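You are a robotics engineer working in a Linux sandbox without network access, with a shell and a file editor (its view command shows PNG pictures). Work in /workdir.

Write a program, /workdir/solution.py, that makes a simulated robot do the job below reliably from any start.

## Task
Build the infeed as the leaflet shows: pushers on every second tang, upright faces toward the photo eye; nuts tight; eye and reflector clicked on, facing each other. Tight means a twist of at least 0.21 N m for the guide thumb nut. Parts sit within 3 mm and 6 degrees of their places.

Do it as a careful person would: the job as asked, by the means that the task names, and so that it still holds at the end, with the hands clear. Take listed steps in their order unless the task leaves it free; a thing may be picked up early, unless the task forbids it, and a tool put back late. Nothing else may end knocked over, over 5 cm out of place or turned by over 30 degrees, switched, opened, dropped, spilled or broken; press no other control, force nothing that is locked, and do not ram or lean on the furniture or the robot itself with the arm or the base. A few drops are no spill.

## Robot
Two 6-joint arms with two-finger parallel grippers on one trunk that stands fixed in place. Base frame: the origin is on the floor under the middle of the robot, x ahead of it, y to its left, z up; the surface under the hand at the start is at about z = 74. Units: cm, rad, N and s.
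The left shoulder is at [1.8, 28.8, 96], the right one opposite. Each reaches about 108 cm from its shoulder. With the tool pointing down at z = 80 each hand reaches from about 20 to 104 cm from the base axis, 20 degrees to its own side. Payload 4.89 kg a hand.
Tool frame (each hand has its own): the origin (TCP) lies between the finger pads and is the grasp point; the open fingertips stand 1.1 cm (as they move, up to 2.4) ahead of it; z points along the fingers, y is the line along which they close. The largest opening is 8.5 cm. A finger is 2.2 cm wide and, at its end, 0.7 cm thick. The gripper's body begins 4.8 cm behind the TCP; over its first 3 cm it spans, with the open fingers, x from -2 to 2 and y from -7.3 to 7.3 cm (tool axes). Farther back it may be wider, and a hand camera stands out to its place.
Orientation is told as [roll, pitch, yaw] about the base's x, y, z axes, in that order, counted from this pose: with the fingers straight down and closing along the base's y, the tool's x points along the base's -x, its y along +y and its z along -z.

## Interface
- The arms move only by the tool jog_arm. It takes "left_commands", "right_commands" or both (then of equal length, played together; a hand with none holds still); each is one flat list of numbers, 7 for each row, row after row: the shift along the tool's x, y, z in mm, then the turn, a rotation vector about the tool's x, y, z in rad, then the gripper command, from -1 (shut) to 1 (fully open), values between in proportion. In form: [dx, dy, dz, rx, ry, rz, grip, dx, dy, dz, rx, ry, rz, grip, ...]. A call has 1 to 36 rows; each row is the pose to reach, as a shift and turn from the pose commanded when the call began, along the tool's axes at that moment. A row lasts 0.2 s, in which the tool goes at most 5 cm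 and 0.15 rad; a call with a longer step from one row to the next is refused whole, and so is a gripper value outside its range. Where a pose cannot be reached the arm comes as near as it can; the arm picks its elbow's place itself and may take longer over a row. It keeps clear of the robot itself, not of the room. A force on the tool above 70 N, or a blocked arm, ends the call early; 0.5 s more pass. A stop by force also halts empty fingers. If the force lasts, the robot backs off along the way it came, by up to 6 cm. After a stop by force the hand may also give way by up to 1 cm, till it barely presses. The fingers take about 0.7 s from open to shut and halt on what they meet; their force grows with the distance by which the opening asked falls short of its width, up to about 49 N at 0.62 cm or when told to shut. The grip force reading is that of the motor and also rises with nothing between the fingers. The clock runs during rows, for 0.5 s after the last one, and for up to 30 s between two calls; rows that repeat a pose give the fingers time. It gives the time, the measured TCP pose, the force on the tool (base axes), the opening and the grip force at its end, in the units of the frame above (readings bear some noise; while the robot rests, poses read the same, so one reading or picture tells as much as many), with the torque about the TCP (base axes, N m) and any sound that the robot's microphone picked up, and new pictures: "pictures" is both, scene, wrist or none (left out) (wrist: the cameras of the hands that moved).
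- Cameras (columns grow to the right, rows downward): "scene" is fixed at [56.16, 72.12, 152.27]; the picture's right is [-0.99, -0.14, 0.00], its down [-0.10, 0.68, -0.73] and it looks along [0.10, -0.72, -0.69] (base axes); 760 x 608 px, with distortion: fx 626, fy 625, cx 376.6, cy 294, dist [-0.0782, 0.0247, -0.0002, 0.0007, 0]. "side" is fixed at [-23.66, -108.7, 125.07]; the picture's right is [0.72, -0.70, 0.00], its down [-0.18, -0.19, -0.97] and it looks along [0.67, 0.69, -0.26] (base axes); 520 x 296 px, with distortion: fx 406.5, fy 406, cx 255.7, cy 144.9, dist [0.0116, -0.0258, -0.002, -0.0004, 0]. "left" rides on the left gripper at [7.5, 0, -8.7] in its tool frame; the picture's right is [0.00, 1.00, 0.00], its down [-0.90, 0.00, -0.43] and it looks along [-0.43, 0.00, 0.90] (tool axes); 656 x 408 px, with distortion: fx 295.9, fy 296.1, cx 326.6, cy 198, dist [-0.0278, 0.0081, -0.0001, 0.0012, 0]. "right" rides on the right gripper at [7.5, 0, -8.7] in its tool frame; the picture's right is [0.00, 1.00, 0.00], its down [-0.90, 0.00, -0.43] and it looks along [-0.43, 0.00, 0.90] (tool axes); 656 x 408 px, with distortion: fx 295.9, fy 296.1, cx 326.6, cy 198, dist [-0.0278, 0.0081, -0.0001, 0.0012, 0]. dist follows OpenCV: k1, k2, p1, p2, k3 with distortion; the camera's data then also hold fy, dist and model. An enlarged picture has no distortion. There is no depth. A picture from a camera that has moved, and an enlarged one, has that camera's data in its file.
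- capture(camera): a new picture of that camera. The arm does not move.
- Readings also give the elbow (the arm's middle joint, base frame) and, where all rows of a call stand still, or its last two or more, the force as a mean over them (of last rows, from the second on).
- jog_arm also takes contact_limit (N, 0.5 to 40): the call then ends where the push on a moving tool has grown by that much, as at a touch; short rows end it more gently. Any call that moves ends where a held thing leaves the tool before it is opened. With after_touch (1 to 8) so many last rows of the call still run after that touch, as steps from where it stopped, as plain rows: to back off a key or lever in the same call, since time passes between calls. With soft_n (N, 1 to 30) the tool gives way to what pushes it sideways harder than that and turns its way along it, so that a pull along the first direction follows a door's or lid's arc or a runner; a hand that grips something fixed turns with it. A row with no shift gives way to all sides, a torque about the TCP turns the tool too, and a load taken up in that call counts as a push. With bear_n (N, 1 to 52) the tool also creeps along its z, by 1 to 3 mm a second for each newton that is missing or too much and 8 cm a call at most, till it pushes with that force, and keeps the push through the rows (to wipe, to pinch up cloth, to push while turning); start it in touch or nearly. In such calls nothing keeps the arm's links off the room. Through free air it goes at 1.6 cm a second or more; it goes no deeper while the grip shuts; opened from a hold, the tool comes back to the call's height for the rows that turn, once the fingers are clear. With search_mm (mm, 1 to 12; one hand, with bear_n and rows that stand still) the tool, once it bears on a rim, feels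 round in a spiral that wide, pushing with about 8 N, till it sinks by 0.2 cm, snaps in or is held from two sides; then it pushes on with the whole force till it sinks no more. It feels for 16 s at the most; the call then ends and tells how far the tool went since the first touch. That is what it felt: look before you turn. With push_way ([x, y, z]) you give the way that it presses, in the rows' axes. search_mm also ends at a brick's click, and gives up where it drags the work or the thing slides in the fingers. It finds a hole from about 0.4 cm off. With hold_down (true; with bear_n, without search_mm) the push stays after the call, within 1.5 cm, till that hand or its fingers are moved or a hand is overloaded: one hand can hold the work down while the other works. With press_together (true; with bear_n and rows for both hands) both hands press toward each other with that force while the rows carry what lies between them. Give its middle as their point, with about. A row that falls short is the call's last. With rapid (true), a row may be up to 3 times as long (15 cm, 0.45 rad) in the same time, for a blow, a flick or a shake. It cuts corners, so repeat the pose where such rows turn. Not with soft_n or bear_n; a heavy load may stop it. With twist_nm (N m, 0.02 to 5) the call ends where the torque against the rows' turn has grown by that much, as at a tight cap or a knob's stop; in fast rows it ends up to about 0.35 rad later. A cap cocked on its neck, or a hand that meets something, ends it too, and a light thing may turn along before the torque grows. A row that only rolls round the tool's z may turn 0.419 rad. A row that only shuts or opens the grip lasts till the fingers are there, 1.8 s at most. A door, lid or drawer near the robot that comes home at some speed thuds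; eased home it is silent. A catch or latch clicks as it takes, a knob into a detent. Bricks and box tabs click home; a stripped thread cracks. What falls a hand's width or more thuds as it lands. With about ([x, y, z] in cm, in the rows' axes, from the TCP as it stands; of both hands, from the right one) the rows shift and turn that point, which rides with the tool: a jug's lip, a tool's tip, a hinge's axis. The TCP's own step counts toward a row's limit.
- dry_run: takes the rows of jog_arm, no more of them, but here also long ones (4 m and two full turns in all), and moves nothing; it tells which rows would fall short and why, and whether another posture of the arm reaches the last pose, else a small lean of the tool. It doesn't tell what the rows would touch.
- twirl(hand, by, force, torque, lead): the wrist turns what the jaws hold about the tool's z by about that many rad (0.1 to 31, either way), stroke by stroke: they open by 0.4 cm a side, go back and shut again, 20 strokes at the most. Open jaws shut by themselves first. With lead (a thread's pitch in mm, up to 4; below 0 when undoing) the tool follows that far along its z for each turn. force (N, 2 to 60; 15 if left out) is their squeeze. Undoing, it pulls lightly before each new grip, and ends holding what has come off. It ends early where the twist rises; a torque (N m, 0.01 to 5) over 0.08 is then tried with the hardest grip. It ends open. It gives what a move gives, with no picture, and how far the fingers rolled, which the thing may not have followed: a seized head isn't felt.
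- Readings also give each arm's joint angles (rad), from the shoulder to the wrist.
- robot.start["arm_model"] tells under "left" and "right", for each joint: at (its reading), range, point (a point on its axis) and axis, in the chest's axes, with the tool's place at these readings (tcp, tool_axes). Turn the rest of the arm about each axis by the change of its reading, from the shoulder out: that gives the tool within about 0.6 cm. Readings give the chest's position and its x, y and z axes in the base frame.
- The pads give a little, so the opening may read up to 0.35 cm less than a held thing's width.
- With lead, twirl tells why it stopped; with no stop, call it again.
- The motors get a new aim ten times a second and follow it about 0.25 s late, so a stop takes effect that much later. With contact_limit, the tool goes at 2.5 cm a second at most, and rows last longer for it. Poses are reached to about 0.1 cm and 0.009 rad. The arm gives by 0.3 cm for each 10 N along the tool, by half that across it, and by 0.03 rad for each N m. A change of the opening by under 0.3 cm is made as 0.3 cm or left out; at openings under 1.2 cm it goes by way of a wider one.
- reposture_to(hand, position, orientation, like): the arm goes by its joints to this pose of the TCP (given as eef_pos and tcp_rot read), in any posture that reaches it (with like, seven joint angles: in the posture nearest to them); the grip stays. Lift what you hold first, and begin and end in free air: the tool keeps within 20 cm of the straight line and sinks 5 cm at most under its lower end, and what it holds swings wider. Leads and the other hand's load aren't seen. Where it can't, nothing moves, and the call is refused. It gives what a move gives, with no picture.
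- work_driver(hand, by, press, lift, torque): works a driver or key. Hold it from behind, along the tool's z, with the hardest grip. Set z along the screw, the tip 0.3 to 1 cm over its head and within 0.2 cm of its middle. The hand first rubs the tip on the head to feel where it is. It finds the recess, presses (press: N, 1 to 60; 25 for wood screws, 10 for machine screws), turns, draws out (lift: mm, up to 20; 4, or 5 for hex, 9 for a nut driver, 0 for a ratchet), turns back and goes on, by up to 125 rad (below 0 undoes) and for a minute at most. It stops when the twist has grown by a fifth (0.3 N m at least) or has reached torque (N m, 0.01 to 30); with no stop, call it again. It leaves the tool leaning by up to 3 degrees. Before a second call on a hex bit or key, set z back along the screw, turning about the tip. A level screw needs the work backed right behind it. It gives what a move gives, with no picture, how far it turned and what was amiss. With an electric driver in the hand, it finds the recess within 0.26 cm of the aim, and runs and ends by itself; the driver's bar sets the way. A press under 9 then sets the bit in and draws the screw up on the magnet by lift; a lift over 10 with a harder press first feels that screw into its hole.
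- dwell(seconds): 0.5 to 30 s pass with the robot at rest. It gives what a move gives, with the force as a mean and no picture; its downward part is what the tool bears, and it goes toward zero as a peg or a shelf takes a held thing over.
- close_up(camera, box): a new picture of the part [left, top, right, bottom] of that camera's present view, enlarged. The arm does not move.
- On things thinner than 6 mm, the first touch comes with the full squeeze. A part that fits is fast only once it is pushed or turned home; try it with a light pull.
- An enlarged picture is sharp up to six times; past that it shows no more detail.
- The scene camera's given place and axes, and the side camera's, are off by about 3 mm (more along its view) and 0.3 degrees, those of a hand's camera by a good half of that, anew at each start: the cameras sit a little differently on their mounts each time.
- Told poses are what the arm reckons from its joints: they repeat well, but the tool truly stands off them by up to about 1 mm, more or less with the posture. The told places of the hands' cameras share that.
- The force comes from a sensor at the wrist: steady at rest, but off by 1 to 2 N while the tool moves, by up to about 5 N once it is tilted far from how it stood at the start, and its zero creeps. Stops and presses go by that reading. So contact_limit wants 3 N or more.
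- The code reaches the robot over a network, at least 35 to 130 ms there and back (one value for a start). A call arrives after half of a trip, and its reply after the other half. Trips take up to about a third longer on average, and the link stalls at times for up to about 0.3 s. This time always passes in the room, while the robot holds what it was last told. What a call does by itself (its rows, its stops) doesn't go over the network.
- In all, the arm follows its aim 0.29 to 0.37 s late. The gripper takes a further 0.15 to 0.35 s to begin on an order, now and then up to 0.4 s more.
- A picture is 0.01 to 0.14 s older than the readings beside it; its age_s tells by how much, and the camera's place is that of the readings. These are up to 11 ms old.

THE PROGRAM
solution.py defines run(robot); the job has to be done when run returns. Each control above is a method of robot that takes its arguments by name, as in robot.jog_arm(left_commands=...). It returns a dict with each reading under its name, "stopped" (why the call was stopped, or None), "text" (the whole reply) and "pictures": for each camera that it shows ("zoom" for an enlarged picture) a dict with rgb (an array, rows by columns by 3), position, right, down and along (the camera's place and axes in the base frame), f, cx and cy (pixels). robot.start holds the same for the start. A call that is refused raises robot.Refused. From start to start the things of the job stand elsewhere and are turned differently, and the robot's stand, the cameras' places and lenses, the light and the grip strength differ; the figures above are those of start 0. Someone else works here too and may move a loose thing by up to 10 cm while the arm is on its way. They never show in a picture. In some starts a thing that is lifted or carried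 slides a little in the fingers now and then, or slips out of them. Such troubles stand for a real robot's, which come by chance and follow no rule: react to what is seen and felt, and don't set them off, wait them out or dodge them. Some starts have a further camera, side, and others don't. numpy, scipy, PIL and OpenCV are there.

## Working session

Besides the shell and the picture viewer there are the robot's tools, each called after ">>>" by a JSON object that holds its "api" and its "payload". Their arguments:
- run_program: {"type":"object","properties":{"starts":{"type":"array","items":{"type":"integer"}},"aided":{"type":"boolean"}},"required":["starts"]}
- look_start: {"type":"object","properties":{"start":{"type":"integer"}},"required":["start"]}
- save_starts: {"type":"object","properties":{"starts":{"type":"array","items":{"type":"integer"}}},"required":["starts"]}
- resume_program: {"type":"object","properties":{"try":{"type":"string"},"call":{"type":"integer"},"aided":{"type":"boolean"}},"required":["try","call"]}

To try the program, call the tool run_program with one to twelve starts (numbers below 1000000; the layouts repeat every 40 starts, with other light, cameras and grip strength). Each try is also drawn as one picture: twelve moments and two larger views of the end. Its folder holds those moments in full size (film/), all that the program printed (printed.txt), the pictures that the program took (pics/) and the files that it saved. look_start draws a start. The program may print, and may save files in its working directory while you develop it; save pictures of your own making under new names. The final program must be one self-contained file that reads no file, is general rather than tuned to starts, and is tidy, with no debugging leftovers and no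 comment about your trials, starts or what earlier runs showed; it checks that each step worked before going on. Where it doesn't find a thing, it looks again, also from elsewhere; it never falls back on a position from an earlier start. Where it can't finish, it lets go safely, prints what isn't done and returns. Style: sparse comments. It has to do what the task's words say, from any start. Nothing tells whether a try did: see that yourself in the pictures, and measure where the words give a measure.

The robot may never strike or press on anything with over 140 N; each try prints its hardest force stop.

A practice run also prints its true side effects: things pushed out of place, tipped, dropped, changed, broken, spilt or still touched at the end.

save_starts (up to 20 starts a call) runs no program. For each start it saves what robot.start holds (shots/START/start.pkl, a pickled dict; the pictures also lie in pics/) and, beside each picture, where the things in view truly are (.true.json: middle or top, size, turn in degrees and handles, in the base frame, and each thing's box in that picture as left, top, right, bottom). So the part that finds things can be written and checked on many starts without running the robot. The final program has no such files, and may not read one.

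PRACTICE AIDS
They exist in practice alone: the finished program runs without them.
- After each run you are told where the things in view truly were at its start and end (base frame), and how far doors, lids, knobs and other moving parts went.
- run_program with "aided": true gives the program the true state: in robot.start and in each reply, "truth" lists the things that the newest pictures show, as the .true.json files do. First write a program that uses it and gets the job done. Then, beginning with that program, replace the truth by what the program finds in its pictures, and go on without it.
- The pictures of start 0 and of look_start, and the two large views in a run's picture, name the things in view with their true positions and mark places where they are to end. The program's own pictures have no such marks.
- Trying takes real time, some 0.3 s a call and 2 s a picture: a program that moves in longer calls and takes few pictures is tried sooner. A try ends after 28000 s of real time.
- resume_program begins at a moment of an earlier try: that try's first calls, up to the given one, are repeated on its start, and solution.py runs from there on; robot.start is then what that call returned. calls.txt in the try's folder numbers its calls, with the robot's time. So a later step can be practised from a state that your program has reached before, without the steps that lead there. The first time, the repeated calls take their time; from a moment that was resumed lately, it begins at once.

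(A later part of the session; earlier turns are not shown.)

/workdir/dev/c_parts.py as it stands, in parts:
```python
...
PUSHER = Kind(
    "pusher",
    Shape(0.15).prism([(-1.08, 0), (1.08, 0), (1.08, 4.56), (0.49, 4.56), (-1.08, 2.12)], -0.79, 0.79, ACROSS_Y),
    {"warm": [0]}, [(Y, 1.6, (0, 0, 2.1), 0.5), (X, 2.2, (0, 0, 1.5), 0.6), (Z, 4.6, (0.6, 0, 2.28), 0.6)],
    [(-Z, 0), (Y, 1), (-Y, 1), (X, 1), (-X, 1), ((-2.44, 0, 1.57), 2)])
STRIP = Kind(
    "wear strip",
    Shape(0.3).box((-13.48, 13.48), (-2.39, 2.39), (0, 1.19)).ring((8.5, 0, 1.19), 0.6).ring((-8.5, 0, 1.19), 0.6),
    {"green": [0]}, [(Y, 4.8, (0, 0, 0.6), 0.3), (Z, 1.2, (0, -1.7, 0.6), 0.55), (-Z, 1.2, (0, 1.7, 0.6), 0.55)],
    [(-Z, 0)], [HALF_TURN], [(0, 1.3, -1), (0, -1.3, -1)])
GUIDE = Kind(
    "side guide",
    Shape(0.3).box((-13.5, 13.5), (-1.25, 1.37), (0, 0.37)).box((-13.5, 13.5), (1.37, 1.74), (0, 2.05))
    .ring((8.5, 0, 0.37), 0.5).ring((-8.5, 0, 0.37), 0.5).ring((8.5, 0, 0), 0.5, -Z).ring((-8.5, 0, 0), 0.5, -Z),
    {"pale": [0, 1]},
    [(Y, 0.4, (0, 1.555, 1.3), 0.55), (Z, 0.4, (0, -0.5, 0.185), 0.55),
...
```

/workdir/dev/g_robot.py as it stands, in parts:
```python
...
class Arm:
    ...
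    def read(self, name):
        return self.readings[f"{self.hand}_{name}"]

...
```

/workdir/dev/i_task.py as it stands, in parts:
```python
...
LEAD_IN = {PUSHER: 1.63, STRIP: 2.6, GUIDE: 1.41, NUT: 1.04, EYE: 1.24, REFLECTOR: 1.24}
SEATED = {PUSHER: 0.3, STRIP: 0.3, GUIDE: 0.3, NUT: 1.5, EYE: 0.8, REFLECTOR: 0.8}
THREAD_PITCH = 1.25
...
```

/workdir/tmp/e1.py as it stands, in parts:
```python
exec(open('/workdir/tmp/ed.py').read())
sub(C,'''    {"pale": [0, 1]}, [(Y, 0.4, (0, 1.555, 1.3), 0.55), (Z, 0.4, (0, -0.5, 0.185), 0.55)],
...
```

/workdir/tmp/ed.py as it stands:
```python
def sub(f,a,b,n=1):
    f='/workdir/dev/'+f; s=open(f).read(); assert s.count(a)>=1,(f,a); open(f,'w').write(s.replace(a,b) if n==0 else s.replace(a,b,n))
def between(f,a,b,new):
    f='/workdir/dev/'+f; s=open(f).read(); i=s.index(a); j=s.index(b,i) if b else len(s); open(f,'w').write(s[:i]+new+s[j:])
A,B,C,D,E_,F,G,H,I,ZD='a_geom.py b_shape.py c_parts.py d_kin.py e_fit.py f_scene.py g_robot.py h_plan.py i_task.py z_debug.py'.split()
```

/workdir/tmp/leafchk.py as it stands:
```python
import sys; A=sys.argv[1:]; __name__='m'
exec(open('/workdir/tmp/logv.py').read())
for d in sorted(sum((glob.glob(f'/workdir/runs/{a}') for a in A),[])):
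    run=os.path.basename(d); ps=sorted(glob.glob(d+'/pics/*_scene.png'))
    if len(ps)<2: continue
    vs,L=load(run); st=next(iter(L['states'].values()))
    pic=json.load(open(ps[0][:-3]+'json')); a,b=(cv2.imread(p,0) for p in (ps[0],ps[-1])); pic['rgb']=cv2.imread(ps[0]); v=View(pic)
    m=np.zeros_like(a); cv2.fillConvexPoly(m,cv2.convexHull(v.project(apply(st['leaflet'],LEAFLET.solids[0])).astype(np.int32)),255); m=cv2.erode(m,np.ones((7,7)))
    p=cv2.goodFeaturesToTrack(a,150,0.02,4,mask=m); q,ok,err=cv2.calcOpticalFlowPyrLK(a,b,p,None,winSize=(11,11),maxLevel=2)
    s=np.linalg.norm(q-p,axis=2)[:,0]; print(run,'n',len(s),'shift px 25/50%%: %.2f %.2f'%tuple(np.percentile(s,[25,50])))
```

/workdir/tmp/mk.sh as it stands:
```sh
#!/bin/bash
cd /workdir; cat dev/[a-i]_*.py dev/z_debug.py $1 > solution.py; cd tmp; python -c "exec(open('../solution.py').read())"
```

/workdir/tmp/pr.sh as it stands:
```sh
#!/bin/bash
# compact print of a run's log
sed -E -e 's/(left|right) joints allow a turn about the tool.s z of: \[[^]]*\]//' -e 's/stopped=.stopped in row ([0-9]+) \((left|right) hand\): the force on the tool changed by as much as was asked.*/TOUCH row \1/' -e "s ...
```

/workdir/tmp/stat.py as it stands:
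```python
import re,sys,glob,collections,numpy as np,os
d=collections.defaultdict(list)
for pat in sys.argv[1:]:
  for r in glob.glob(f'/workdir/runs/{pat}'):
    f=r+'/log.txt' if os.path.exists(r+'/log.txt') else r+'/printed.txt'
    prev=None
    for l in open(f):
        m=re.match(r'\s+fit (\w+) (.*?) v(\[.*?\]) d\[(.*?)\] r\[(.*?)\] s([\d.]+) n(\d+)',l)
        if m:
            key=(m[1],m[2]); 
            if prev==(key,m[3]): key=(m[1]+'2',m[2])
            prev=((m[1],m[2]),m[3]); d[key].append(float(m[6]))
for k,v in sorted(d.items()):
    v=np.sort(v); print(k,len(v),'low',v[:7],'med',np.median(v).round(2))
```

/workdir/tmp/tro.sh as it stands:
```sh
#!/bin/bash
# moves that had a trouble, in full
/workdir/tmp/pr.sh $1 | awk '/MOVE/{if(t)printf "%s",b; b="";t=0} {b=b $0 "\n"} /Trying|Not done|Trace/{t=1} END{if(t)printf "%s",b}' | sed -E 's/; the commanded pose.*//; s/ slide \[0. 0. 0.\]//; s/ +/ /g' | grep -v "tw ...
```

>>> {"api": "run_program", "payload": {"starts": [79,80,82,83,84,85]}}

```text
start 79: the program ran to its end; ended at 1347 s after 396 calls; force stops 0; side effects: none; picture: runs/025_start79/film.png
truly, at the start (base frame, cm): chain pusher middle [56.1, 29.5, 76.3], turned 27.0 degrees; chain pusher middle [49.5, 10.3, 76.3], turned -80.0 degrees; chain pusher middle [55.6, 2.7, 76.3], turned 175.0 degrees; chain pusher middle [58.4, -6.8, 76.3], turned 119.0 degrees; wear strip middle [70.5, 42.5, 74.6], turned -1.0 degrees; side guide middle [77.5, -6.7, 75.0], turned -178.0 degrees; wear strip middle [71.3, 52.4, 74.6], turned 172.0 degrees; side guide middle [84.8, -15.6, 75.0], turned 15.0 degrees; guide thumb nut middle [62.0, 19.8, 75.6], turned -9.0 degrees; guide thumb nut middle [58.0, -12.7, 75.6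], turned -82.0 degrees; guide thumb nut middle [63.9, 14.7, 75.6], turned -163.0 degrees; guide thumb nut middle [54.2, 12.8, 75.6], turned -15.0 degrees; photo eye middle [65.4, -16.5, 75.2], turned -111.0 degrees; reflector middle [65.2, 6.9, 75.1], turned -84.0 degrees
truly, at the end (base frame, cm): chain pusher middle [74.0, 5.2, 80.5], turned -90.0 degrees; chain pusher middle [74.0, 12.8, 80.5], turned -90.0 degrees; chain pusher middle [74.0, 20.5, 80.5], turned -90.0 degrees; chain pusher middle [74.0, 28.1, 80.5], turned -90.0 degrees; wear strip middle [70.5, 16.7, 79.1], turned 90.0 degrees; side guide middle [77.3, 16.6, 80.7], turned 90.0 degrees; wear strip middle [77.5, 16.6, 79.1], turned 90.0 degrees; side guide middle [70.7, 16.7, 80.7], turned -90.0 degrees; guide thumb nut middle [70.5, 8.2, 81.7], turned -7.0 degrees; guide thumb nut middle [77.5, 25.2, 81.7], turned -82.0 degrees; guide thumb nut middle [77.5, 8.2, 81.7], turned 111.0 degrees; guide thumb nut middle [70.5, 25.2, 81.7], turned -12.0 degrees; photo eye middle [78.2, 0.5, 81.5], turned -90.0 degrees; reflector middle [70.2, 0.5, 81.5], turned -90.0 degrees
Trying again: the left arm was stopped on its way: row 17 (left hand): the held thing left the tool
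Trying again: the side guide does not go onto its place
real time 1117 cpu 44 MB 432

start 80: the program ran to its end; ended at 1322 s after 412 calls; force stops 0; side effects: none; picture: runs/025_start80/film.png
truly, at the start (base frame, cm): chain pusher middle [62.6, -3.7, 76.3], turned 34.0 degrees; chain pusher middle [57.1, 7.7, 76.3], turned 16.0 degrees; chain pusher middle [61.2, -15.3, 76.3], turned 132.0 degrees; chain pusher middle [58.4, -9.0, 76.3], turned 151.0 degrees; wear strip middle [70.2, 20.1, 74.6], turned -11.0 degrees; side guide middle [73.2, -23.5, 75.0], turned 166.0 degrees; wear strip middle [77.7, 31.4, 74.6], turned 173.0 degrees; side guide middle [65.4, -31.5, 75.0], turned -1.0 degrees; guide thumb nut middle [62.5, 1.8, 75.6], turned -24.0 degrees; guide thumb nut middle [91.3, -33.6, 75.6], turned 9.0 degrees; guide thumb nut middle [56.1, -38.4, 75.6], turned 169.0 degrees; guide thumb nut middle [54.0, -22.1, 75.6], turned 52.0 degrees; photo eye middle [73.0, -52.1, 75.2], turned -130.0 degrees; reflector middle [77.5, -41.3, 75.1], turned 175.0 degrees
truly, at the end (base frame, cm): chain pusher middle [74.0, 0.5, 80.5], turned -90.0 degrees; chain pusher middle [74.0, -14.7, 80.5], turned -90.0 degrees; chain pusher middle [74.0, 8.1, 80.5], turned -90.0 degrees; chain pusher middle [74.0, -7.1, 80.5], turned -90.0 degrees; wear strip middle [70.5, -3.3, 79.1], turned 90.0 degrees; side guide middle [70.8, -3.3, 80.7], turned -90.0 degrees; wear strip middle [77.5, -3.3, 79.1], turned 90.0 degrees; side guide middle [77.3, -3.3, 80.7], turned 90.0 degrees; guide thumb nut middle [70.5, 5.2, 81.7], turned -112.0 degrees; guide thumb nut middle [70.5, -11.8, 81.7], turned 107.0 degrees; guide thumb nut middle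 [77.5, 5.2, 81.7], turned -100.0 degrees; guide thumb nut middle [77.5, -11.8, 81.7], turned 141.0 degrees; photo eye middle [78.2, -19.5, 81.5], turned -90.0 degrees; reflector middle [70.2, -19.5, 81.5], turned -90.0 degrees
Trying again: the right arm was stopped on its way: row 5 (right hand): the held thing left the tool
Trying again: the photo eye is not between the fingers
Trying again: the reflector has slipped out
real time 1071 cpu 48 MB 461

start 82: the program ran to its end; ended at 1309 s after 376 calls; force stops 0; side effects: none; picture: runs/025_start82/film.png
truly, at the start (base frame, cm): chain pusher middle [66.9, 13.3, 76.3], turned -14.0 degrees; chain pusher middle [61.4, 8.6, 76.3], turned -1.0 degrees; chain pusher middle [68.0, 4.3, 76.3], turned 73.0 degrees; chain pusher middle [62.9, -1.8, 76.3], turned -100.0 degrees; wear strip middle [83.7, 25.6, 74.6], turned -179.0 degrees; side guide middle [73.6, -14.9, 75.0], turned -4.0 degrees; wear strip middle [77.2, 41.0, 74.6], turned -153.0 degrees; side guide middle [70.9, -24.6, 75.0], turned -10.0 degrees; guide thumb nut middle [69.5, -32.0, 75.6], turned 153.0 degrees; guide thumb nut middle [67.2, 19.7, 75.6], turned -9.0 degrees; guide thumb nut middle [74.8, -5.4, 75.6], turned 90.0 degrees; guide thumb nut middle [73.6, 4.8, 75.6], turned 27.0 degrees; photo eye middle [98.2, -29.3, 75.2], turned -160.0 degrees; reflector middle [87.2, -34.3, 75.1], turned 169.0 degrees
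truly, at the end (base frame, cm): chain pusher middle [84.0, 18.1, 80.5], turned -90.0 degrees; chain pusher middle [84.0, 2.8, 80.5], turned -90.0 degrees; chain pusher middle [84.0, -4.7, 80.5], turned -90.0 degrees; chain pusher middle [84.0, 10.5, 80.5], turned -90.0 degrees; wear strip middle [80.6, 6.7, 79.1], turned -90.0 degrees; side guide middle [87.3, 6.6, 80.7], turned 90.0 degrees; wear strip middle [87.6, 6.7, 79.1], turned -90.0 degrees; side guide middle [80.7, 6.7, 80.7], turned -90.0 degrees; guide thumb nut middle [80.5, -1.8, 81.7], turned 154.0 degrees; guide thumb nut middle [80.5, 15.2, 81.7], turned 78.0 degrees; guide thumb nut middle [87.5, -1.8, 81.7], turned 176.0 degrees; guide thumb nut middle [87.5, 15.2, 81.7], turned 29.0 degrees; photo eye middle [88.2, -9.5, 81.5], turned -90.0 degrees; reflector middle [80.2, -9.5, 81.5], turned -90.0 degrees
real time 1084 cpu 34 MB 431

start 83: the program ran to its end; ended at 1320 s after 398 calls; force stops 0; side effects: none; picture: runs/025_start83/film.png
truly, at the start (base frame, cm): chain pusher middle [55.8, 21.7, 76.3], turned -88.0 degrees; chain pusher middle [51.4, 0.9, 76.3], turned -107.0 degrees; chain pusher middle [61.8, -7.1, 76.3], turned 38.0 degrees; chain pusher middle [56.1, -8.6, 76.3], turned -145.0 degrees; wear strip middle [71.8, 26.8, 74.6], turned 0.0 degrees; side guide middle [70.0, -15.9, 75.0], turned -7.0 degrees; wear strip middle [63.4, 41.7, 74.6], turned 165.0 degrees; side guide middle [58.8, -41.5, 75.0], turned -108.0 degrees; guide thumb nut middle [64.8, 32.3, 75.6], turned -89.0 degrees; guide thumb nut middle [86.9, -3.9, 75.6], turned 96.0 degrees; guide thumb nut middle [86.3, 5.8, 75.6], turned 174.0 degrees; guide thumb nut middle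 [59.9, 5.2, 75.6], turned -68.0 degrees; photo eye middle [88.3, -21.6, 75.2], turned -162.0 degrees; reflector middle [74.5, -35.9, 75.1], turned 18.0 degrees
truly, at the end (base frame, cm): chain pusher middle [74.0, 2.9, 80.5], turned -90.0 degrees; chain pusher middle [74.0, 10.5, 80.5], turned -90.0 degrees; chain pusher middle [74.0, 18.1, 80.5], turned -89.0 degrees; chain pusher middle [74.0, -4.8, 80.5], turned -90.0 degrees; wear strip middle [70.5, 6.7, 79.1], turned 90.0 degrees; side guide middle [70.7, 6.7, 80.7], turned -90.0 degrees; wear strip middle [77.5, 6.7, 79.1], turned 90.0 degrees; side guide middle [77.3, 6.7, 80.7], turned 90.0 degrees; guide thumb nut middle [70.5, -1.8, 81.7], turned 3.0 degrees; guide thumb nut middle [77.5, -1.8, 81.7], turned 5.0 degrees; guide thumb nut middle [77.5, 15.2, 81.7], turned -8.0 degrees; guide thumb nut middle [70.5, 15.2, 81.7], turned -64.0 degrees; photo eye middle [78.2, -9.5, 81.5], turned -90.0 degrees; reflector middle [70.2, -9.5, 81.5], turned -90.0 degrees
Trying again: the fingers met something on the way to the wear strip
real time 1077 cpu 59 MB 567

start 84: the program ran to its end; ended at 1374 s after 392 calls; force stops 0; side effects: none; picture: runs/025_start84/film.png
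truly, at the start (base frame, cm): chain pusher middle [64.8, 0.3, 76.3], turned 7.0 degrees; chain pusher middle [56.8, 12.7, 76.3], turned 128.0 degrees; chain pusher middle [59.4, -1.9, 76.3], turned -49.0 degrees; chain pusher middle [66.6, -6.9, 76.3], turned 176.0 degrees; wear strip middle [74.2, 16.3, 74.6], turned 176.0 degrees; side guide middle [68.5, -27.2, 75.0], turned 3.0 degrees; wear strip middle [70.8, 32.1, 74.6], turned -176.0 degrees; side guide middle [75.1, -46.3, 75.0], turned -3.0 degrees; guide thumb nut middle [65.2, 6.0, 75.6], turned 125.0 degrees; guide thumb nut middle [85.6, -11.5, 75.6], turned 81.0 degrees; guide thumb nut middle [58.5, -39.0, 75.6], turned -35.0 degrees; guide thumb nut middle [50.6, -2.6, 75.6], turned 68.0 degrees; photo eye middle [68.7, -35.3, 75.2], turned 5.0 degrees; reflector middle [83.6, -35.4, 75.1], turned -142.0 degrees
truly, at the end (base frame, cm): chain pusher middle [74.0, 8.1, 80.5], turned -90.0 degrees; chain pusher middle [74.0, 0.5, 80.5], turned -90.0 degrees; chain pusher middle [74.0, -14.8, 80.5], turned -90.0 degrees; chain pusher middle [74.0, -7.1, 80.5], turned -90.0 degrees; wear strip middle [70.5, -3.3, 79.1], turned 90.0 degrees; side guide middle [70.8, -3.4, 80.7], turned -90.0 degrees; wear strip middle [77.5, -3.3, 79.1], turned -90.0 degrees; side guide middle [77.3, -3.4, 80.7], turned 90.0 degrees; guide thumb nut middle [70.5, -11.8, 81.7], turned 37.0 degrees; guide thumb nut middle [77.5, -11.8, 81.7], turned -6.0 degrees; guide thumb nut middle [77.5, 5.2, 81.7], turned -119.0 degrees; guide thumb nut middle [70.5, 5.2, 81.7], turned 160.0 degrees; photo eye middle [78.2, -19.5, 81.5], turned -90.0 degrees; reflector middle [70.2, -19.5, 81.5], turned -90.0 degrees
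real time 1120 cpu 51 MB 467

start 85: the program ran to its end; ended at 1305 s after 369 calls; force stops 0; side effects: none; picture: runs/025_start85/film.png
truly, at the start (base frame, cm): chain pusher middle [65.8, -0.6, 76.3], turned 158.0 degrees; chain pusher middle [80.3, 9.0, 76.3], turned -93.0 degrees; chain pusher middle [69.7, -5.6, 76.3], turned -78.0 degrees; chain pusher middle [68.0, -28.9, 76.3], turned -42.0 degrees; wear strip middle [70.4, 17.6, 74.6], turned 1.0 degrees; side guide middle [70.8, -36.7, 75.0], turned -8.0 degrees; wear strip middle [71.0, 26.2, 74.6], turned -6.0 degrees; side guide middle [73.9, -56.0, 75.0], turned -170.0 degrees; guide thumb nut middle [62.3, -18.3, 75.6], turned -124.0 degrees; guide thumb nut middle [90.6, -16.2, 75.6], turned -155.0 degrees; guide thumb nut middle [60.0, -24.9, 75.6], turned 81.0 degrees; guide thumb nut middle [57.8, 3.9, 75.6], turned 49.0 degrees; photo eye middle [75.6, -28.9, 75.2], turned 25.0 degrees; reflector middle [89.5, -28.6, 75.1], turned 15.0 degrees
truly, at the end (base frame, cm): chain pusher middle [79.0, 3.2, 80.5], turned -90.0 degrees; chain pusher middle [79.0, -4.5, 80.5], turned -90.0 degrees; chain pusher middle [79.0, -12.1, 80.5], turned -90.0 degrees; chain pusher middle [79.0, -19.7, 80.5], turned -90.0 degrees; wear strip middle [82.5, -8.3, 79.1], turned -90.0 degrees; side guide middle [75.7, -8.3, 80.7], turned -90.0 degrees; wear strip middle [75.5, -8.3, 79.1], turned -90.0 degrees; side guide middle [82.3, -8.3, 80.7], turned 90.0 degrees; guide thumb nut middle [82.5, -16.8, 81.7], turned -126.0 degrees; guide thumb nut middle [75.5, 0.2, 81.7], turned -149.0 degrees; guide thumb nut middle [75.5, -16.8, 81.7], turned -6.0 degrees; guide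 thumb nut middle [82.5, 0.2, 81.7], turned -36.0 degrees; photo eye middle [83.2, -24.5, 81.5], turned -90.0 degrees; reflector middle [75.2, -24.5, 81.5], turned -90.0 degrees
real time 1065 cpu 42 MB 475
```

```bash
cd /workdir && tmp/tro.sh 025_start79 220 | head -60; tmp/tro.sh 025_start83 200 | head -12; python tmp/leafchk.py '025*'
```

```text
#52 t84 MOVE pusher left [55.62 2.65 76.28] s1.07 -> [74.02 20.46 78.18] final w1.6 open3.2 lean 0,0 cost 0.0
 fit inspect pusher v[26, 27] d[0.06 0.02 0. ] r[ 0. 0. -0.4] s0.89 n199
 fit take pusher v[28] d[0.02 0.01 0. ] r[0. 0. 0.3] s0.89 n98
 #59 grip 0.0 -> gap 1.6 38.0 F [0.1 0.4 0.7]
 #61 jog_arm {} tcp [74.03 20.49 89.52] F [-0.6 -0.4 0.3] gap 0.0 stopped='stopped in row 17 (left hand): the held thing left the tool
Trying again: the left arm was stopped on its way: stopped in row 17 (left hand): the held thing left the tool
 #61 RECOVER tcp [74.03 20.49 89.52] conveyor [74.02 16.65 78.4 ]
 #63 grip 0.6 -> gap 0.6 0.0 F [-1. -0.2 0.2]
 #64 SEARCH pusher from view 29
 #72 LOCATE pusher v[29, 30, 31, 32] 5s [74.01 20.48 80.52] down [ 0. -0.01 -1. ] s1.07
#145 t236 MOVE side guide left [77.46 -6.71 75.03] s0.93 -> [77.52 16.64 79.59] final w0.4 open2.0 lean 0,0 cost 0.0
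 fit inspect side guide v[61] d[0.02 0.06 0. ] r[ 0. 0. -0.] s0.86 n294
 fit take side guide v[62] d[-0.01 0.01 0. ] r[0. 0. 0.2] s0.71 n153
 #151 grip 0.0 -> gap 0.4 34.3 F [-0.4 1. 0.3]
 fit sight_in_hand side guide v[63] d[ 0.05 -0.03 0. ] r[-0. 0. 0.1] s0.79 n108
 fit sight_in_hand side guide v[63] d[ 0.06 -0.05 0.2 ] r[-0. 0.5 0.2] s0.85 n109
 fit sight_in_hand side guide v[64] d[ 0.05 -0.03 -0. ] r[-0. 0. 0.1] s0.80 n108
 fit sight_in_hand side guide v[64] d[ 0.05 -0.05 0.2 ] r[0. 0.5 0.2] s0.85 n109
 fit seen_conveyor conveyor v[65] d[0. 0. 0.01] r[0. 0. 0.] s0.87 n204
 #160 jog_arm {'contact_limit': 8} tcp [75.98 16.7 83.17] F [-0.8 0.3 1.1] gap 0.4 TOUCH row 10
 #161 jog_arm {'bear_n': 10, 'search_mm': 4, } tcp [76.09 16.72 83.15] F [-1. 0.2 1.1] gap 0.4 stopped='stopped in row 10 (left hand): it sank and bears again, or is held from two sides
 fit sight_in_hand side guide v[66] d[-0.02 -0.05 0. ] r[ 0. -0. 0.3] s0.79 n110
 fit sight_in_hand side guide v[66] d[-0.01 -0.05 0.15] r[-0. -0.2 0.2] s0.85 n111
 fit sight_in_hand side guide v[67] d[ 0.05 -0.03 0. ] r[-0. 0. 0.1] s0.82 n108
 fit sight_in_hand side guide v[67] d[ 0.05 -0.05 0.18] r[-0. 0.5 0.2] s0.86 n109
 fit seen_conveyor conveyor v[68] d[ 0.01 -0. 0.01] r[0. 0. 0.] s0.85 n205
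 #168 jog_arm {'contact_limit': 8} tcp [76.04 16.7 83.18] F [-1.4 1.6 1. ] gap 0.4 TOUCH row 10
 #169 jog_arm {'bear_n': 10, 'search_mm': 4, } tcp [75.9 16.73 83.15] F [0.1 0. 0.2] gap 0.4 stopped='stopped in row 10 (left hand): it sank and bears again, or is held from two sides
 fit sight_in_hand side guide v[69] d[ 0.06 -0.03 -0. ] r[-0. 0. 0.1] s0.81 n108
 fit sight_in_hand side guide v[69] d[-0.02 -0.05 0.17] r[-0. 0.4 0.2] s0.85 n111
 fit sight_in_hand side guide v[70] d[ 0.07 -0.03 -0. ] r[-0. 0. 0.1] s0.81 n108
 fit sight_in_hand side guide v[70] d[ 0.08 -0.05 0.16] r[-0. 0.3 0.1] s0.85 n109
 fit seen_conveyor conveyor v[71] d[-0. 0. 0.04] r[0. 0. 0.] s0.85 n248
 #176 jog_arm {'contact_limit': 8} tcp [75.95 16.72 83.15] F [-0.3 0.9 1. ] gap 0.4 TOUCH row 10
 #177 jog_arm {'bear_n': 10, 'search_mm': 4, } tcp [76.07 16.72 83.14] F [-1.4 1. 0.8] gap 0.4 stopped='stopped in row 10 (left hand): it sank and bears again, or is held from two sides
Trying again: the side guide does not go onto its place
 #178 RECOVER tcp [76.07 16.72 86.01] conveyor [74.02 16.65 78.4 ]
 #183 jog_arm {'contact_limit': 4} tcp [77.57 -7.95 77.43] F [-0.4 1.3 0.1] gap 0.4 TOUCH row 8
 #184 grip 2.0 -> gap 2.0 0.1 F [-0.3 1.2 0.4]
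 #185 SEARCH side guide from view 72
#137 t217 MOVE wear strip left [63.26 41.85 74.59] s1.07 -> [77.47 6.66 78.4 ] final w4.8 open6.4 lean 0,0 cost 0.0
 fit inspect wear strip v[61] d[ 0.11 -0.13 0. ] r[ 0. 0. -0.1] s0.69 n222
 #142 jog_arm {'contact_limit': 8} tcp [63.34 41.72 76.92] F [-0.2 0.5 0.7] gap 6.44 TOUCH row 9
Trying again: the fingers met something on the way to the wear strip
 #142 RECOVER tcp [63.34 41.72 76.92] conveyor [73.97 6.67 78.4 ]
 #144 grip 7.0 -> gap 7.0 0.0 F [-0.3 0.3 -0.1]
 #145 SEARCH wear strip from view 62
 #154 LOCATE wear strip v[62, 63, 64, 65] 7s [69.34 36.18 74.59] down [-0. -0. -1.] s0.95
025_start79 n 131 shift px 25/50%: 0.02 0.04
025_start80 n 106 shift px 25/50%: 0.07 0.12
025_start82 n 150 shift px 25/50%: 0.03 0.06
025_start83 n 150 shift px 25/50%: 0.03 0.16
025_start84 n 150 shift px 25/50%: 0.02 0.04
025_start85 n 150 shift px 25/50%: 0.03 0.08
```

```bash
cd /workdir && python - <<'E'
exec(open('tmp/ed.py').read())
sub(I,"SEATED = {PUSHER: 0.3, STRIP: 0.3, GUIDE: 0.3,","SEATED = {PUSHER: 0.55, STRIP: 0.55, GUIDE: 0.55,")
E
tmp/mk.sh; grep -h "fit <listcomp>\|fit check_place" runs/02[45]*/log.txt | awk '{print $3,$4}' | sort | uniq -c | head; python tmp/stat.py '02[45]*' | cut -c1-150
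```

```text
     24 photo eye
     18 pusher v[25]
     16 pusher v[33]
      4 pusher v[36]
      2 pusher v[38]
      2 pusher v[40]
     12 pusher v[41]
      6 pusher v[44]
      2 pusher v[46]
      4 pusher v[48]
('check_place', 'photo eye') 12 low [0.76 0.77 0.77 0.77 0.77 0.78 0.79] med 0.78
('check_place', 'pusher') 47 low [0.81 0.82 0.85 0.85 0.85 0.85 0.86] med 0.89
('check_place', 'reflector') 12 low [0.85 0.86 0.86 0.88 0.88 0.88 0.88] med 0.88
('check_place', 'side guide') 24 low [0.63 0.64 0.7  0.74 0.76 0.77 0.78] med 0.82
('check_place', 'thumb nut') 48 low [0.67 0.69 0.7  0.7  0.71 0.71 0.72] med 0.78
('check_place', 'wear strip') 24 low [0.76 0.8  0.8  0.8  0.81 0.81 0.82] med 0.86
('check_place2', 'photo eye') 12 low [0.76 0.77 0.77 0.77 0.78 0.78 0.78] med 0.78
('check_place2', 'pusher') 47 low [0.79 0.82 0.85 0.85 0.85 0.86 0.86] med 0.9
('check_place2', 'reflector') 12 low [0.85 0.86 0.86 0.87 0.88 0.88 0.88] med 0.88
('check_place2', 'side guide') 24 low [0.64 0.66 0.7  0.74 0.76 0.77 0.77] med 0.82
('check_place2', 'thumb nut') 48 low [0.67 0.7  0.7  0.71 0.71 0.71 0.72] med 0.77
('check_place2', 'wear strip') 24 low [0.78 0.78 0.8  0.8  0.8  0.81 0.84] med 0.88
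('inspect', 'photo eye') 28 low [0.66 0.66 0.67 0.69 0.73 0.73 0.74] med 0.75
('inspect', 'pusher') 51 low [0.74 0.77 0.78 0.78 0.79 0.79 0.8 ] med 0.83
('inspect', 'reflector') 28 low [0.79 0.79 0.8  0.81 0.81 0.82 0.84] med 0.87
('inspect', 'side guide') 25 low [0.79 0.81 0.83 0.83 0.83 0.84 0.84] med 0.86
('inspect', 'thumb nut') 53 low [0.62 0.68 0.69 0.69 0.7  0.7  0.71] med 0.76
('inspect', 'wear strip') 31 low [0.65 0.67 0.68 0.69 0.69 0.7  0.7 ] med 0.74
('seen_conveyor', 'conveyor') 339 low [0.56 0.58 0.59 0.6  0.61 0.61 0.62] med 0.78
('sight_in_hand', 'photo eye') 24 low [0.65 0.68 0.69 0.71 0.71 0.71 0.72] med 0.73
('sight_in_hand', 'pusher') 96 low [0.59 0.65 0.69 0.7  0.71 0.71 0.72] med 0.8
('sight_in_hand', 'reflector') 24 low [0.84 0.84 0.84 0.85 0.85 0.85 0.86] med 0.88
('sight_in_hand', 'side guide') 54 low [0.72 0.72 0.73 0.73 0.74 0.74 0.75] med 0.79
('sight_in_hand', 'thumb nut') 96 low [0.58 0.6  0.63 0.67 0.67 0.68 0.69] med 0.75
('sight_in_hand', 'wear strip') 49 low [0.61 0.62 0.68 0.69 0.69 0.7  0.71] med 0.77
('sight_in_hand2', 'photo eye') 3 low [0.74 0.79 0.81] med 0.79
('sight_in_hand2', 'pusher') 3 low [0.77 0.78 0.79] med 0.78
('sight_in_hand2', 'side guide') 54 low [0.71 0.74 0.75 0.76 0.76 0.77 0.77] med 0.81
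('sight_in_hand2', 'thumb nut') 9 low [0.63 0.67 0.68 0.68 0.68 0.69 0.7 ] med 0.68
('sight_in_hand2', 'wear strip') 49 low [0.73 0.74 0.76 0.76 0.76 0.77 0.77] med 0.81
('take', 'photo eye') 28 low [0.1  0.69 0.7  0.71 0.72 0.72 0.73] med 0.8
('take', 'pusher') 51 low [0.77 0.79 0.79 0.81 0.81 0.81 0.81] med 0.86
('take', 'reflector') 28 low [0.74 0.75 0.77 0.77 0.79 0.81 0.83] med 0.86
('take', 'side guide') 25 low [0.71 0.72 0.72 0.72 0.74 0.74 0.75] med 0.8
('take', 'thumb nut') 53 low [0.01 0.08 0.11 0.69 0.76 0.79 0.8 ] med 0.83
('take', 'wear strip') 29 low [0.7  0.79 0.8  0.81 0.81 0.82 0.82] med 0.85
```

>>> {"api": "run_program", "payload": {"starts": [93,94,95,81,86,87]}}

```text
start 93: the program ran to its end; ended at 1552 s after 471 calls; force stops 0; side effects: none; picture: runs/026_start93/film.png
truly, at the start (base frame, cm): chain pusher middle [62.8, 21.6, 76.3], turned -28.0 degrees; chain pusher middle [59.0, 7.8, 76.3], turned 104.0 degrees; chain pusher middle [53.4, -2.4, 76.3], turned 16.0 degrees; chain pusher middle [78.9, -25.3, 76.3], turned 4.0 degrees; wear strip middle [62.4, 28.7, 74.6], turned 0.0 degrees; side guide middle [95.8, -24.5, 75.0], turned 176.0 degrees; wear strip middle [76.7, 44.1, 74.6], turned -1.0 degrees; side guide middle [57.9, -37.8, 75.0], turned 84.0 degrees; guide thumb nut middle [72.8, -17.7, 75.6], turned -107.0 degrees; guide thumb nut middle [64.6, 9.0, 75.6], turned 146.0 degrees; guide thumb nut middle [62.5, -2.2, 75.6], turned -178.0 degrees; guide thumb nut middle [58.9, 13.5, 75.6], turned -111.0 degrees; photo eye middle [59.8, -8.8, 75.2], turned 102.0 degrees; reflector middle [64.0, -15.6, 75.1], turned 85.0 degrees
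truly, at the end (base frame, cm): chain pusher middle [74.0, -4.7, 80.5], turned -90.0 degrees; chain pusher middle [74.0, 2.9, 80.5], turned -90.0 degrees; chain pusher middle [74.0, 10.5, 80.5], turned -90.0 degrees; chain pusher middle [74.0, 18.2, 80.5], turned -90.0 degrees; wear strip middle [77.5, 6.7, 79.1], turned -90.0 degrees; side guide middle [70.8, 6.7, 80.7], turned -90.0 degrees; wear strip middle [70.5, 6.7, 79.1], turned 90.0 degrees; side guide middle [77.3, 6.7, 80.7], turned 90.0 degrees; guide thumb nut middle [77.5, -1.8, 81.7], turned 158.0 degrees; guide thumb nut middle [70.5, -1.8, 81.7], turned 149.0 degrees; guide thumb nut middle [70.5, 15.2, 81.7], turned -85.0 degrees; guide thumb nut middle [77.5, 15.2, 81.7], turned -84.0 degrees; photo eye middle [78.2, -9.5, 81.5], turned -90.0 degrees; reflector middle [70.2, -9.5, 81.5], turned -90.0 degrees
Trying again: the left arm was stopped on its way: row 5 (left hand): the held thing left the tool
Trying again: the left arm was stopped on its way: row 18 (left hand): the held thing left the tool
real time 1226 cpu 75 MB 563

start 94: the program ran to its end; ended at 1465 s after 441 calls; force stops 1, the hardest at 177 N; side effects: none; picture: runs/026_start94/film.png
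truly, at the start (base frame, cm): chain pusher middle [50.8, 12.6, 76.3], turned 174.0 degrees; chain pusher middle [63.4, -11.0, 76.3], turned 34.0 degrees; chain pusher middle [66.8, -5.3, 76.3], turned 1.0 degrees; chain pusher middle [53.5, -16.7, 76.3], turned -63.0 degrees; wear strip middle [71.6, 19.6, 74.6], turned 168.0 degrees; side guide middle [69.1, -28.2, 75.0], turned 2.0 degrees; wear strip middle [64.4, 38.6, 74.6], turned 175.0 degrees; side guide middle [67.5, -39.4, 75.0], turned 22.0 degrees; guide thumb nut middle [57.2, -11.4, 75.6], turned -44.0 degrees; guide thumb nut middle [52.2, -8.3, 75.6], turned 98.0 degrees; guide thumb nut middle [82.3, 5.4, 75.6], turned -111.0 degrees; guide thumb nut middle [60.7, 7.4, 75.6], turned -89.0 degrees; photo eye middle [93.3, -28.9, 75.2], turned 143.0 degrees; reflector middle [61.6, -18.8, 75.1], turned 154.0 degrees
truly, at the end (base frame, cm): chain pusher middle [74.0, 8.1, 80.5], turned -90.0 degrees; chain pusher middle [74.0, 0.5, 80.5], turned -90.0 degrees; chain pusher middle [74.0, -7.2, 80.5], turned -90.0 degrees; chain pusher middle [74.0, -14.8, 80.5], turned -90.0 degrees; wear strip middle [70.5, -3.4, 79.1], turned -90.0 degrees; side guide middle [77.3, -3.3, 80.7], turned 90.0 degrees; wear strip middle [77.5, -3.3, 79.1], turned 90.0 degrees; side guide middle [70.7, -3.4, 80.7], turned -90.0 degrees; guide thumb nut middle [77.5, 5.2, 81.7], turned 47.0 degrees; guide thumb nut middle [70.5, 5.2, 81.7], turned 99.0 degrees; guide thumb nut middle [70.5, -11.8, 81.7], turned -18.0 degrees; guide thumb nut middle [77.5, -11.8, 81.7], turned -52.0 degrees; photo eye middle [78.2, -19.5, 81.5], turned -90.0 degrees; reflector middle [70.2, -19.5, 81.5], turned -90.0 degrees
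Trying again: the side guide did not come up freely
Trying again: the thumb nut is not between the fingers
Trying again: the thumb nut is not between the fingers
Trying again: the right arm was stopped on its way: row 4 (right hand): the held thing left the tool
real time 1161 cpu 66 MB 451

start 95: the program ran to its end; ended at 1616 s after 488 calls; force stops 0; side effects: none; picture: runs/026_start95/film.png
truly, at the start (base frame, cm): chain pusher middle [52.6, 17.8, 76.3], turned -43.0 degrees; chain pusher middle [66.0, -3.0, 76.3], turned 144.0 degrees; chain pusher middle [59.8, 0.0, 76.3], turned -27.0 degrees; chain pusher middle [59.0, -22.2, 76.3], turned -160.0 degrees; wear strip middle [71.6, 20.4, 74.6], turned 8.0 degrees; side guide middle [78.4, -48.1, 75.0], turned -18.0 degrees; wear strip middle [69.5, 33.6, 74.6], turned -176.0 degrees; side guide middle [77.2, -36.0, 75.0], turned -177.0 degrees; guide thumb nut middle [56.8, 5.4, 75.6], turned -74.0 degrees; guide thumb nut middle [60.2, -9.3, 75.6], turned 99.0 degrees; guide thumb nut middle [48.2, 3.4, 75.6], turned 151.0 degrees; guide thumb nut middle [81.7, -8.5, 75.6], turned 116.0 degrees; photo eye middle [68.1, -28.8, 75.2], turned 160.0 degrees; reflector middle [50.4, -38.0, 75.1], turned -7.0 degrees
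truly, at the end (base frame, cm): chain pusher middle [74.0, -7.1, 80.5], turned -90.0 degrees; chain pusher middle [74.0, 0.5, 80.5], turned -90.0 degrees; chain pusher middle [74.0, 8.1, 80.5], turned -90.0 degrees; chain pusher middle [74.0, -14.8, 80.5], turned -90.0 degrees; wear strip middle [77.5, -3.4, 79.1], turned 90.0 degrees; side guide middle [77.2, -3.3, 80.7], turned 90.0 degrees; wear strip middle [70.5, -3.3, 79.1], turned 90.0 degrees; side guide middle [70.8, -3.3, 80.7], turned -90.0 degrees; guide thumb nut middle [70.5, -11.8, 81.7], turned -144.0 degrees; guide thumb nut middle [77.5, -11.8, 81.7], turned -75.0 degrees; guide thumb nut middle [70.5, 5.2, 81.7], turned 64.0 degrees; photo eye middle [78.2, -19.5, 81.5], turned -90.0 degrees; reflector middle [70.2, -19.5, 81.5], turned -90.0 degrees
Trying again: the pusher is no longer where it was
Trying again: the pusher is no longer where it was
Trying again: the right arm was stopped on its way: row 4 (right hand): the held thing left the tool
real time 1258 cpu 81 MB 481

start 81: the program ran to its end; ended at 1360 s after 392 calls; force stops 0; side effects: none; picture: runs/026_start81/film.png
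truly, at the start (base frame, cm): chain pusher middle [65.1, 7.8, 76.3], turned -45.0 degrees; chain pusher middle [59.3, 14.3, 76.3], turned 19.0 degrees; chain pusher middle [59.0, -4.9, 76.3], turned 64.0 degrees; chain pusher middle [69.2, -5.5, 76.3], turned 108.0 degrees; wear strip middle [72.6, 26.1, 74.6], turned -7.0 degrees; side guide middle [82.2, -20.3, 75.0], turned -6.0 degrees; wear strip middle [77.6, 41.6, 74.6], turned 151.0 degrees; side guide middle [71.0, -29.3, 75.0], turned -2.0 degrees; guide thumb nut middle [63.5, -13.2, 75.6], turned 132.0 degrees; guide thumb nut middle [65.9, 1.4, 75.6], turned 143.0 degrees; guide thumb nut middle [62.9, -23.9, 75.6], turned -47.0 degrees; guide thumb nut middle [86.9, 5.2, 75.6], turned 3.0 degrees; photo eye middle [60.0, -39.0, 75.2], turned -59.0 degrees; reflector middle [85.8, -42.3, 75.1], turned -3.0 degrees
truly, at the end (base frame, cm): chain pusher middle [79.0, -2.1, 80.5], turned -90.0 degrees; chain pusher middle [79.0, 5.5, 80.5], turned -90.0 degrees; chain pusher middle [79.0, 13.1, 80.5], turned -90.0 degrees; chain pusher middle [79.0, -9.7, 80.5], turned -90.0 degrees; wear strip middle [75.5, 1.7, 79.1], turned 90.0 degrees; side guide middle [75.7, 1.7, 80.7], turned -90.0 degrees; wear strip middle [82.5, 1.7, 79.1], turned 90.0 degrees; side guide middle [82.2, 1.7, 80.7], turned 90.0 degrees; guide thumb nut middle [75.5, -6.8, 81.7], turned -44.0 degrees; guide thumb nut middle [82.5, -6.8, 81.7], turned 56.0 degrees; guide thumb nut middle [82.5, 10.2, 81.7], turned -136.0 degrees; guide thumb nut middle [75.5, 10.2, 81.7], turned -85.0 degrees; photo eye middle [83.2, -14.5, 81.5], turned -90.0 degrees; reflector middle [75.2, -14.5, 81.5], turned -90.0 degrees
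real time 1085 cpu 47 MB 450

start 86: the program ran to its end; ended at 1387 s after 418 calls; force stops 0; side effects: none; picture: runs/026_start86/film.png
truly, at the start (base frame, cm): chain pusher middle [64.0, 18.0, 76.3], turned 77.0 degrees; chain pusher middle [64.6, 27.4, 76.3], turned 61.0 degrees; chain pusher middle [52.2, 12.0, 76.3], turned 159.0 degrees; chain pusher middle [65.1, 9.8, 76.3], turned -60.0 degrees; wear strip middle [64.4, 39.1, 74.6], turned -2.0 degrees; side guide middle [93.1, -16.7, 75.0], turned 109.0 degrees; wear strip middle [69.1, 58.9, 74.6], turned 79.0 degrees; side guide middle [56.5, -27.5, 75.0], turned -118.0 degrees; guide thumb nut middle [66.7, -7.5, 75.6], turned -129.0 degrees; guide thumb nut middle [74.6, -6.9, 75.6], turned 61.0 degrees; guide thumb nut middle [53.0, 24.6, 75.6], turned -175.0 degrees; guide thumb nut middle [57.0, 15.4, 75.6], turned 127.0 degrees; photo eye middle [59.3, -5.7, 75.2], turned -61.0 degrees; reflector middle [82.0, -5.7, 75.1], turned 120.0 degrees
truly, at the end (base frame, cm): chain pusher middle [74.0, 28.1, 80.5], turned -90.0 degrees; chain pusher middle [74.0, 12.8, 80.5], turned -90.0 degrees; chain pusher middle [74.0, 20.5, 80.5], turned -90.0 degrees; chain pusher middle [74.0, 5.2, 80.5], turned -90.0 degrees; wear strip middle [70.5, 16.7, 79.1], turned 90.0 degrees; side guide middle [70.7, 16.7, 80.7], turned -90.0 degrees; wear strip middle [77.5, 16.7, 79.1], turned 90.0 degrees; side guide middle [77.3, 16.6, 80.7], turned 90.0 degrees; guide thumb nut middle [77.5, 8.2, 81.7], turned 146.0 degrees; guide thumb nut middle [70.5, 25.2, 81.7], turned -27.0 degrees; guide thumb nut middle [77.5, 25.2, 81.7], turned -172.0 degrees; guide thumb nut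 middle [70.5, 8.2, 81.7], turned -52.0 degrees; photo eye middle [78.2, 0.5, 81.5], turned -90.0 degrees; reflector middle [70.2, 0.5, 81.5], turned -90.0 degrees
Trying again: the left arm was stopped on its way: row 16 (left hand): the held thing left the tool
real time 1113 cpu 62 MB 497

start 87: the program ran to its end; ended at 1384 s after 448 calls; force stops 0; side effects: none; picture: runs/026_start87/film.png
truly, at the start (base frame, cm): chain pusher middle [58.8, 19.9, 76.3], turned 79.0 degrees; chain pusher middle [68.4, 3.6, 76.3], turned -97.0 degrees; chain pusher middle [58.9, 5.1, 76.3], turned -137.0 degrees; chain pusher middle [91.4, -4.1, 76.3], turned 7.0 degrees; wear strip middle [76.1, 19.8, 74.6], turned 14.0 degrees; side guide middle [67.8, -21.6, 75.0], turned 1.0 degrees; wear strip middle [82.6, 38.3, 74.6], turned 35.0 degrees; side guide middle [82.0, -31.0, 75.0], turned -11.0 degrees; guide thumb nut middle [70.6, -7.4, 75.6], turned 136.0 degrees; guide thumb nut middle [61.9, -37.7, 75.6], turned -123.0 degrees; guide thumb nut middle [70.8, 10.1, 75.6], turned 66.0 degrees; guide thumb nut middle [88.2, -12.8, 75.6], turned 140.0 degrees; photo eye middle [70.0, -40.3, 75.2], turned 132.0 degrees; reflector middle [97.0, -39.0, 75.1], turned -173.0 degrees
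truly, at the end (base frame, cm): chain pusher middle [79.0, 5.5, 80.5], turned -90.0 degrees; chain pusher middle [79.0, -2.1, 80.5], turned -90.0 degrees; chain pusher middle [79.0, -9.8, 80.5], turned -90.0 degrees; chain pusher middle [79.0, 13.1, 80.5], turned -90.0 degrees; wear strip middle [75.5, 1.7, 79.1], turned -90.0 degrees; side guide middle [75.7, 1.8, 80.7], turned -90.0 degrees; wear strip middle [82.6, 1.7, 79.1], turned 90.0 degrees; side guide middle [82.3, 1.7, 80.7], turned 90.0 degrees; guide thumb nut middle [82.5, 10.2, 81.7], turned 136.0 degrees; guide thumb nut middle [61.9, -37.7, 75.6], turned -123.0 degrees; guide thumb nut middle [75.5, 10.2, 81.7], turned 67.0 degrees; guide thumb nut middle [75.5, -6.8, 81.7], turned -37.0 degrees; photo eye middle [70.0, -40.3, 75.2], turned 132.0 degrees; reflector middle [97.0, -39.0, 75.1], turned -173.0 degrees
Trying again: the left arm was stopped on its way: row 12 (left hand): the held thing left the tool
Trying again: the fingers met something on the way to the wear strip
Not done: a thumb nut could not be brought to its place. Still to fit: 1 x thumb nut, 1 x photo eye, 1 x reflector.
real time 1129 cpu 139 MB 478
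```

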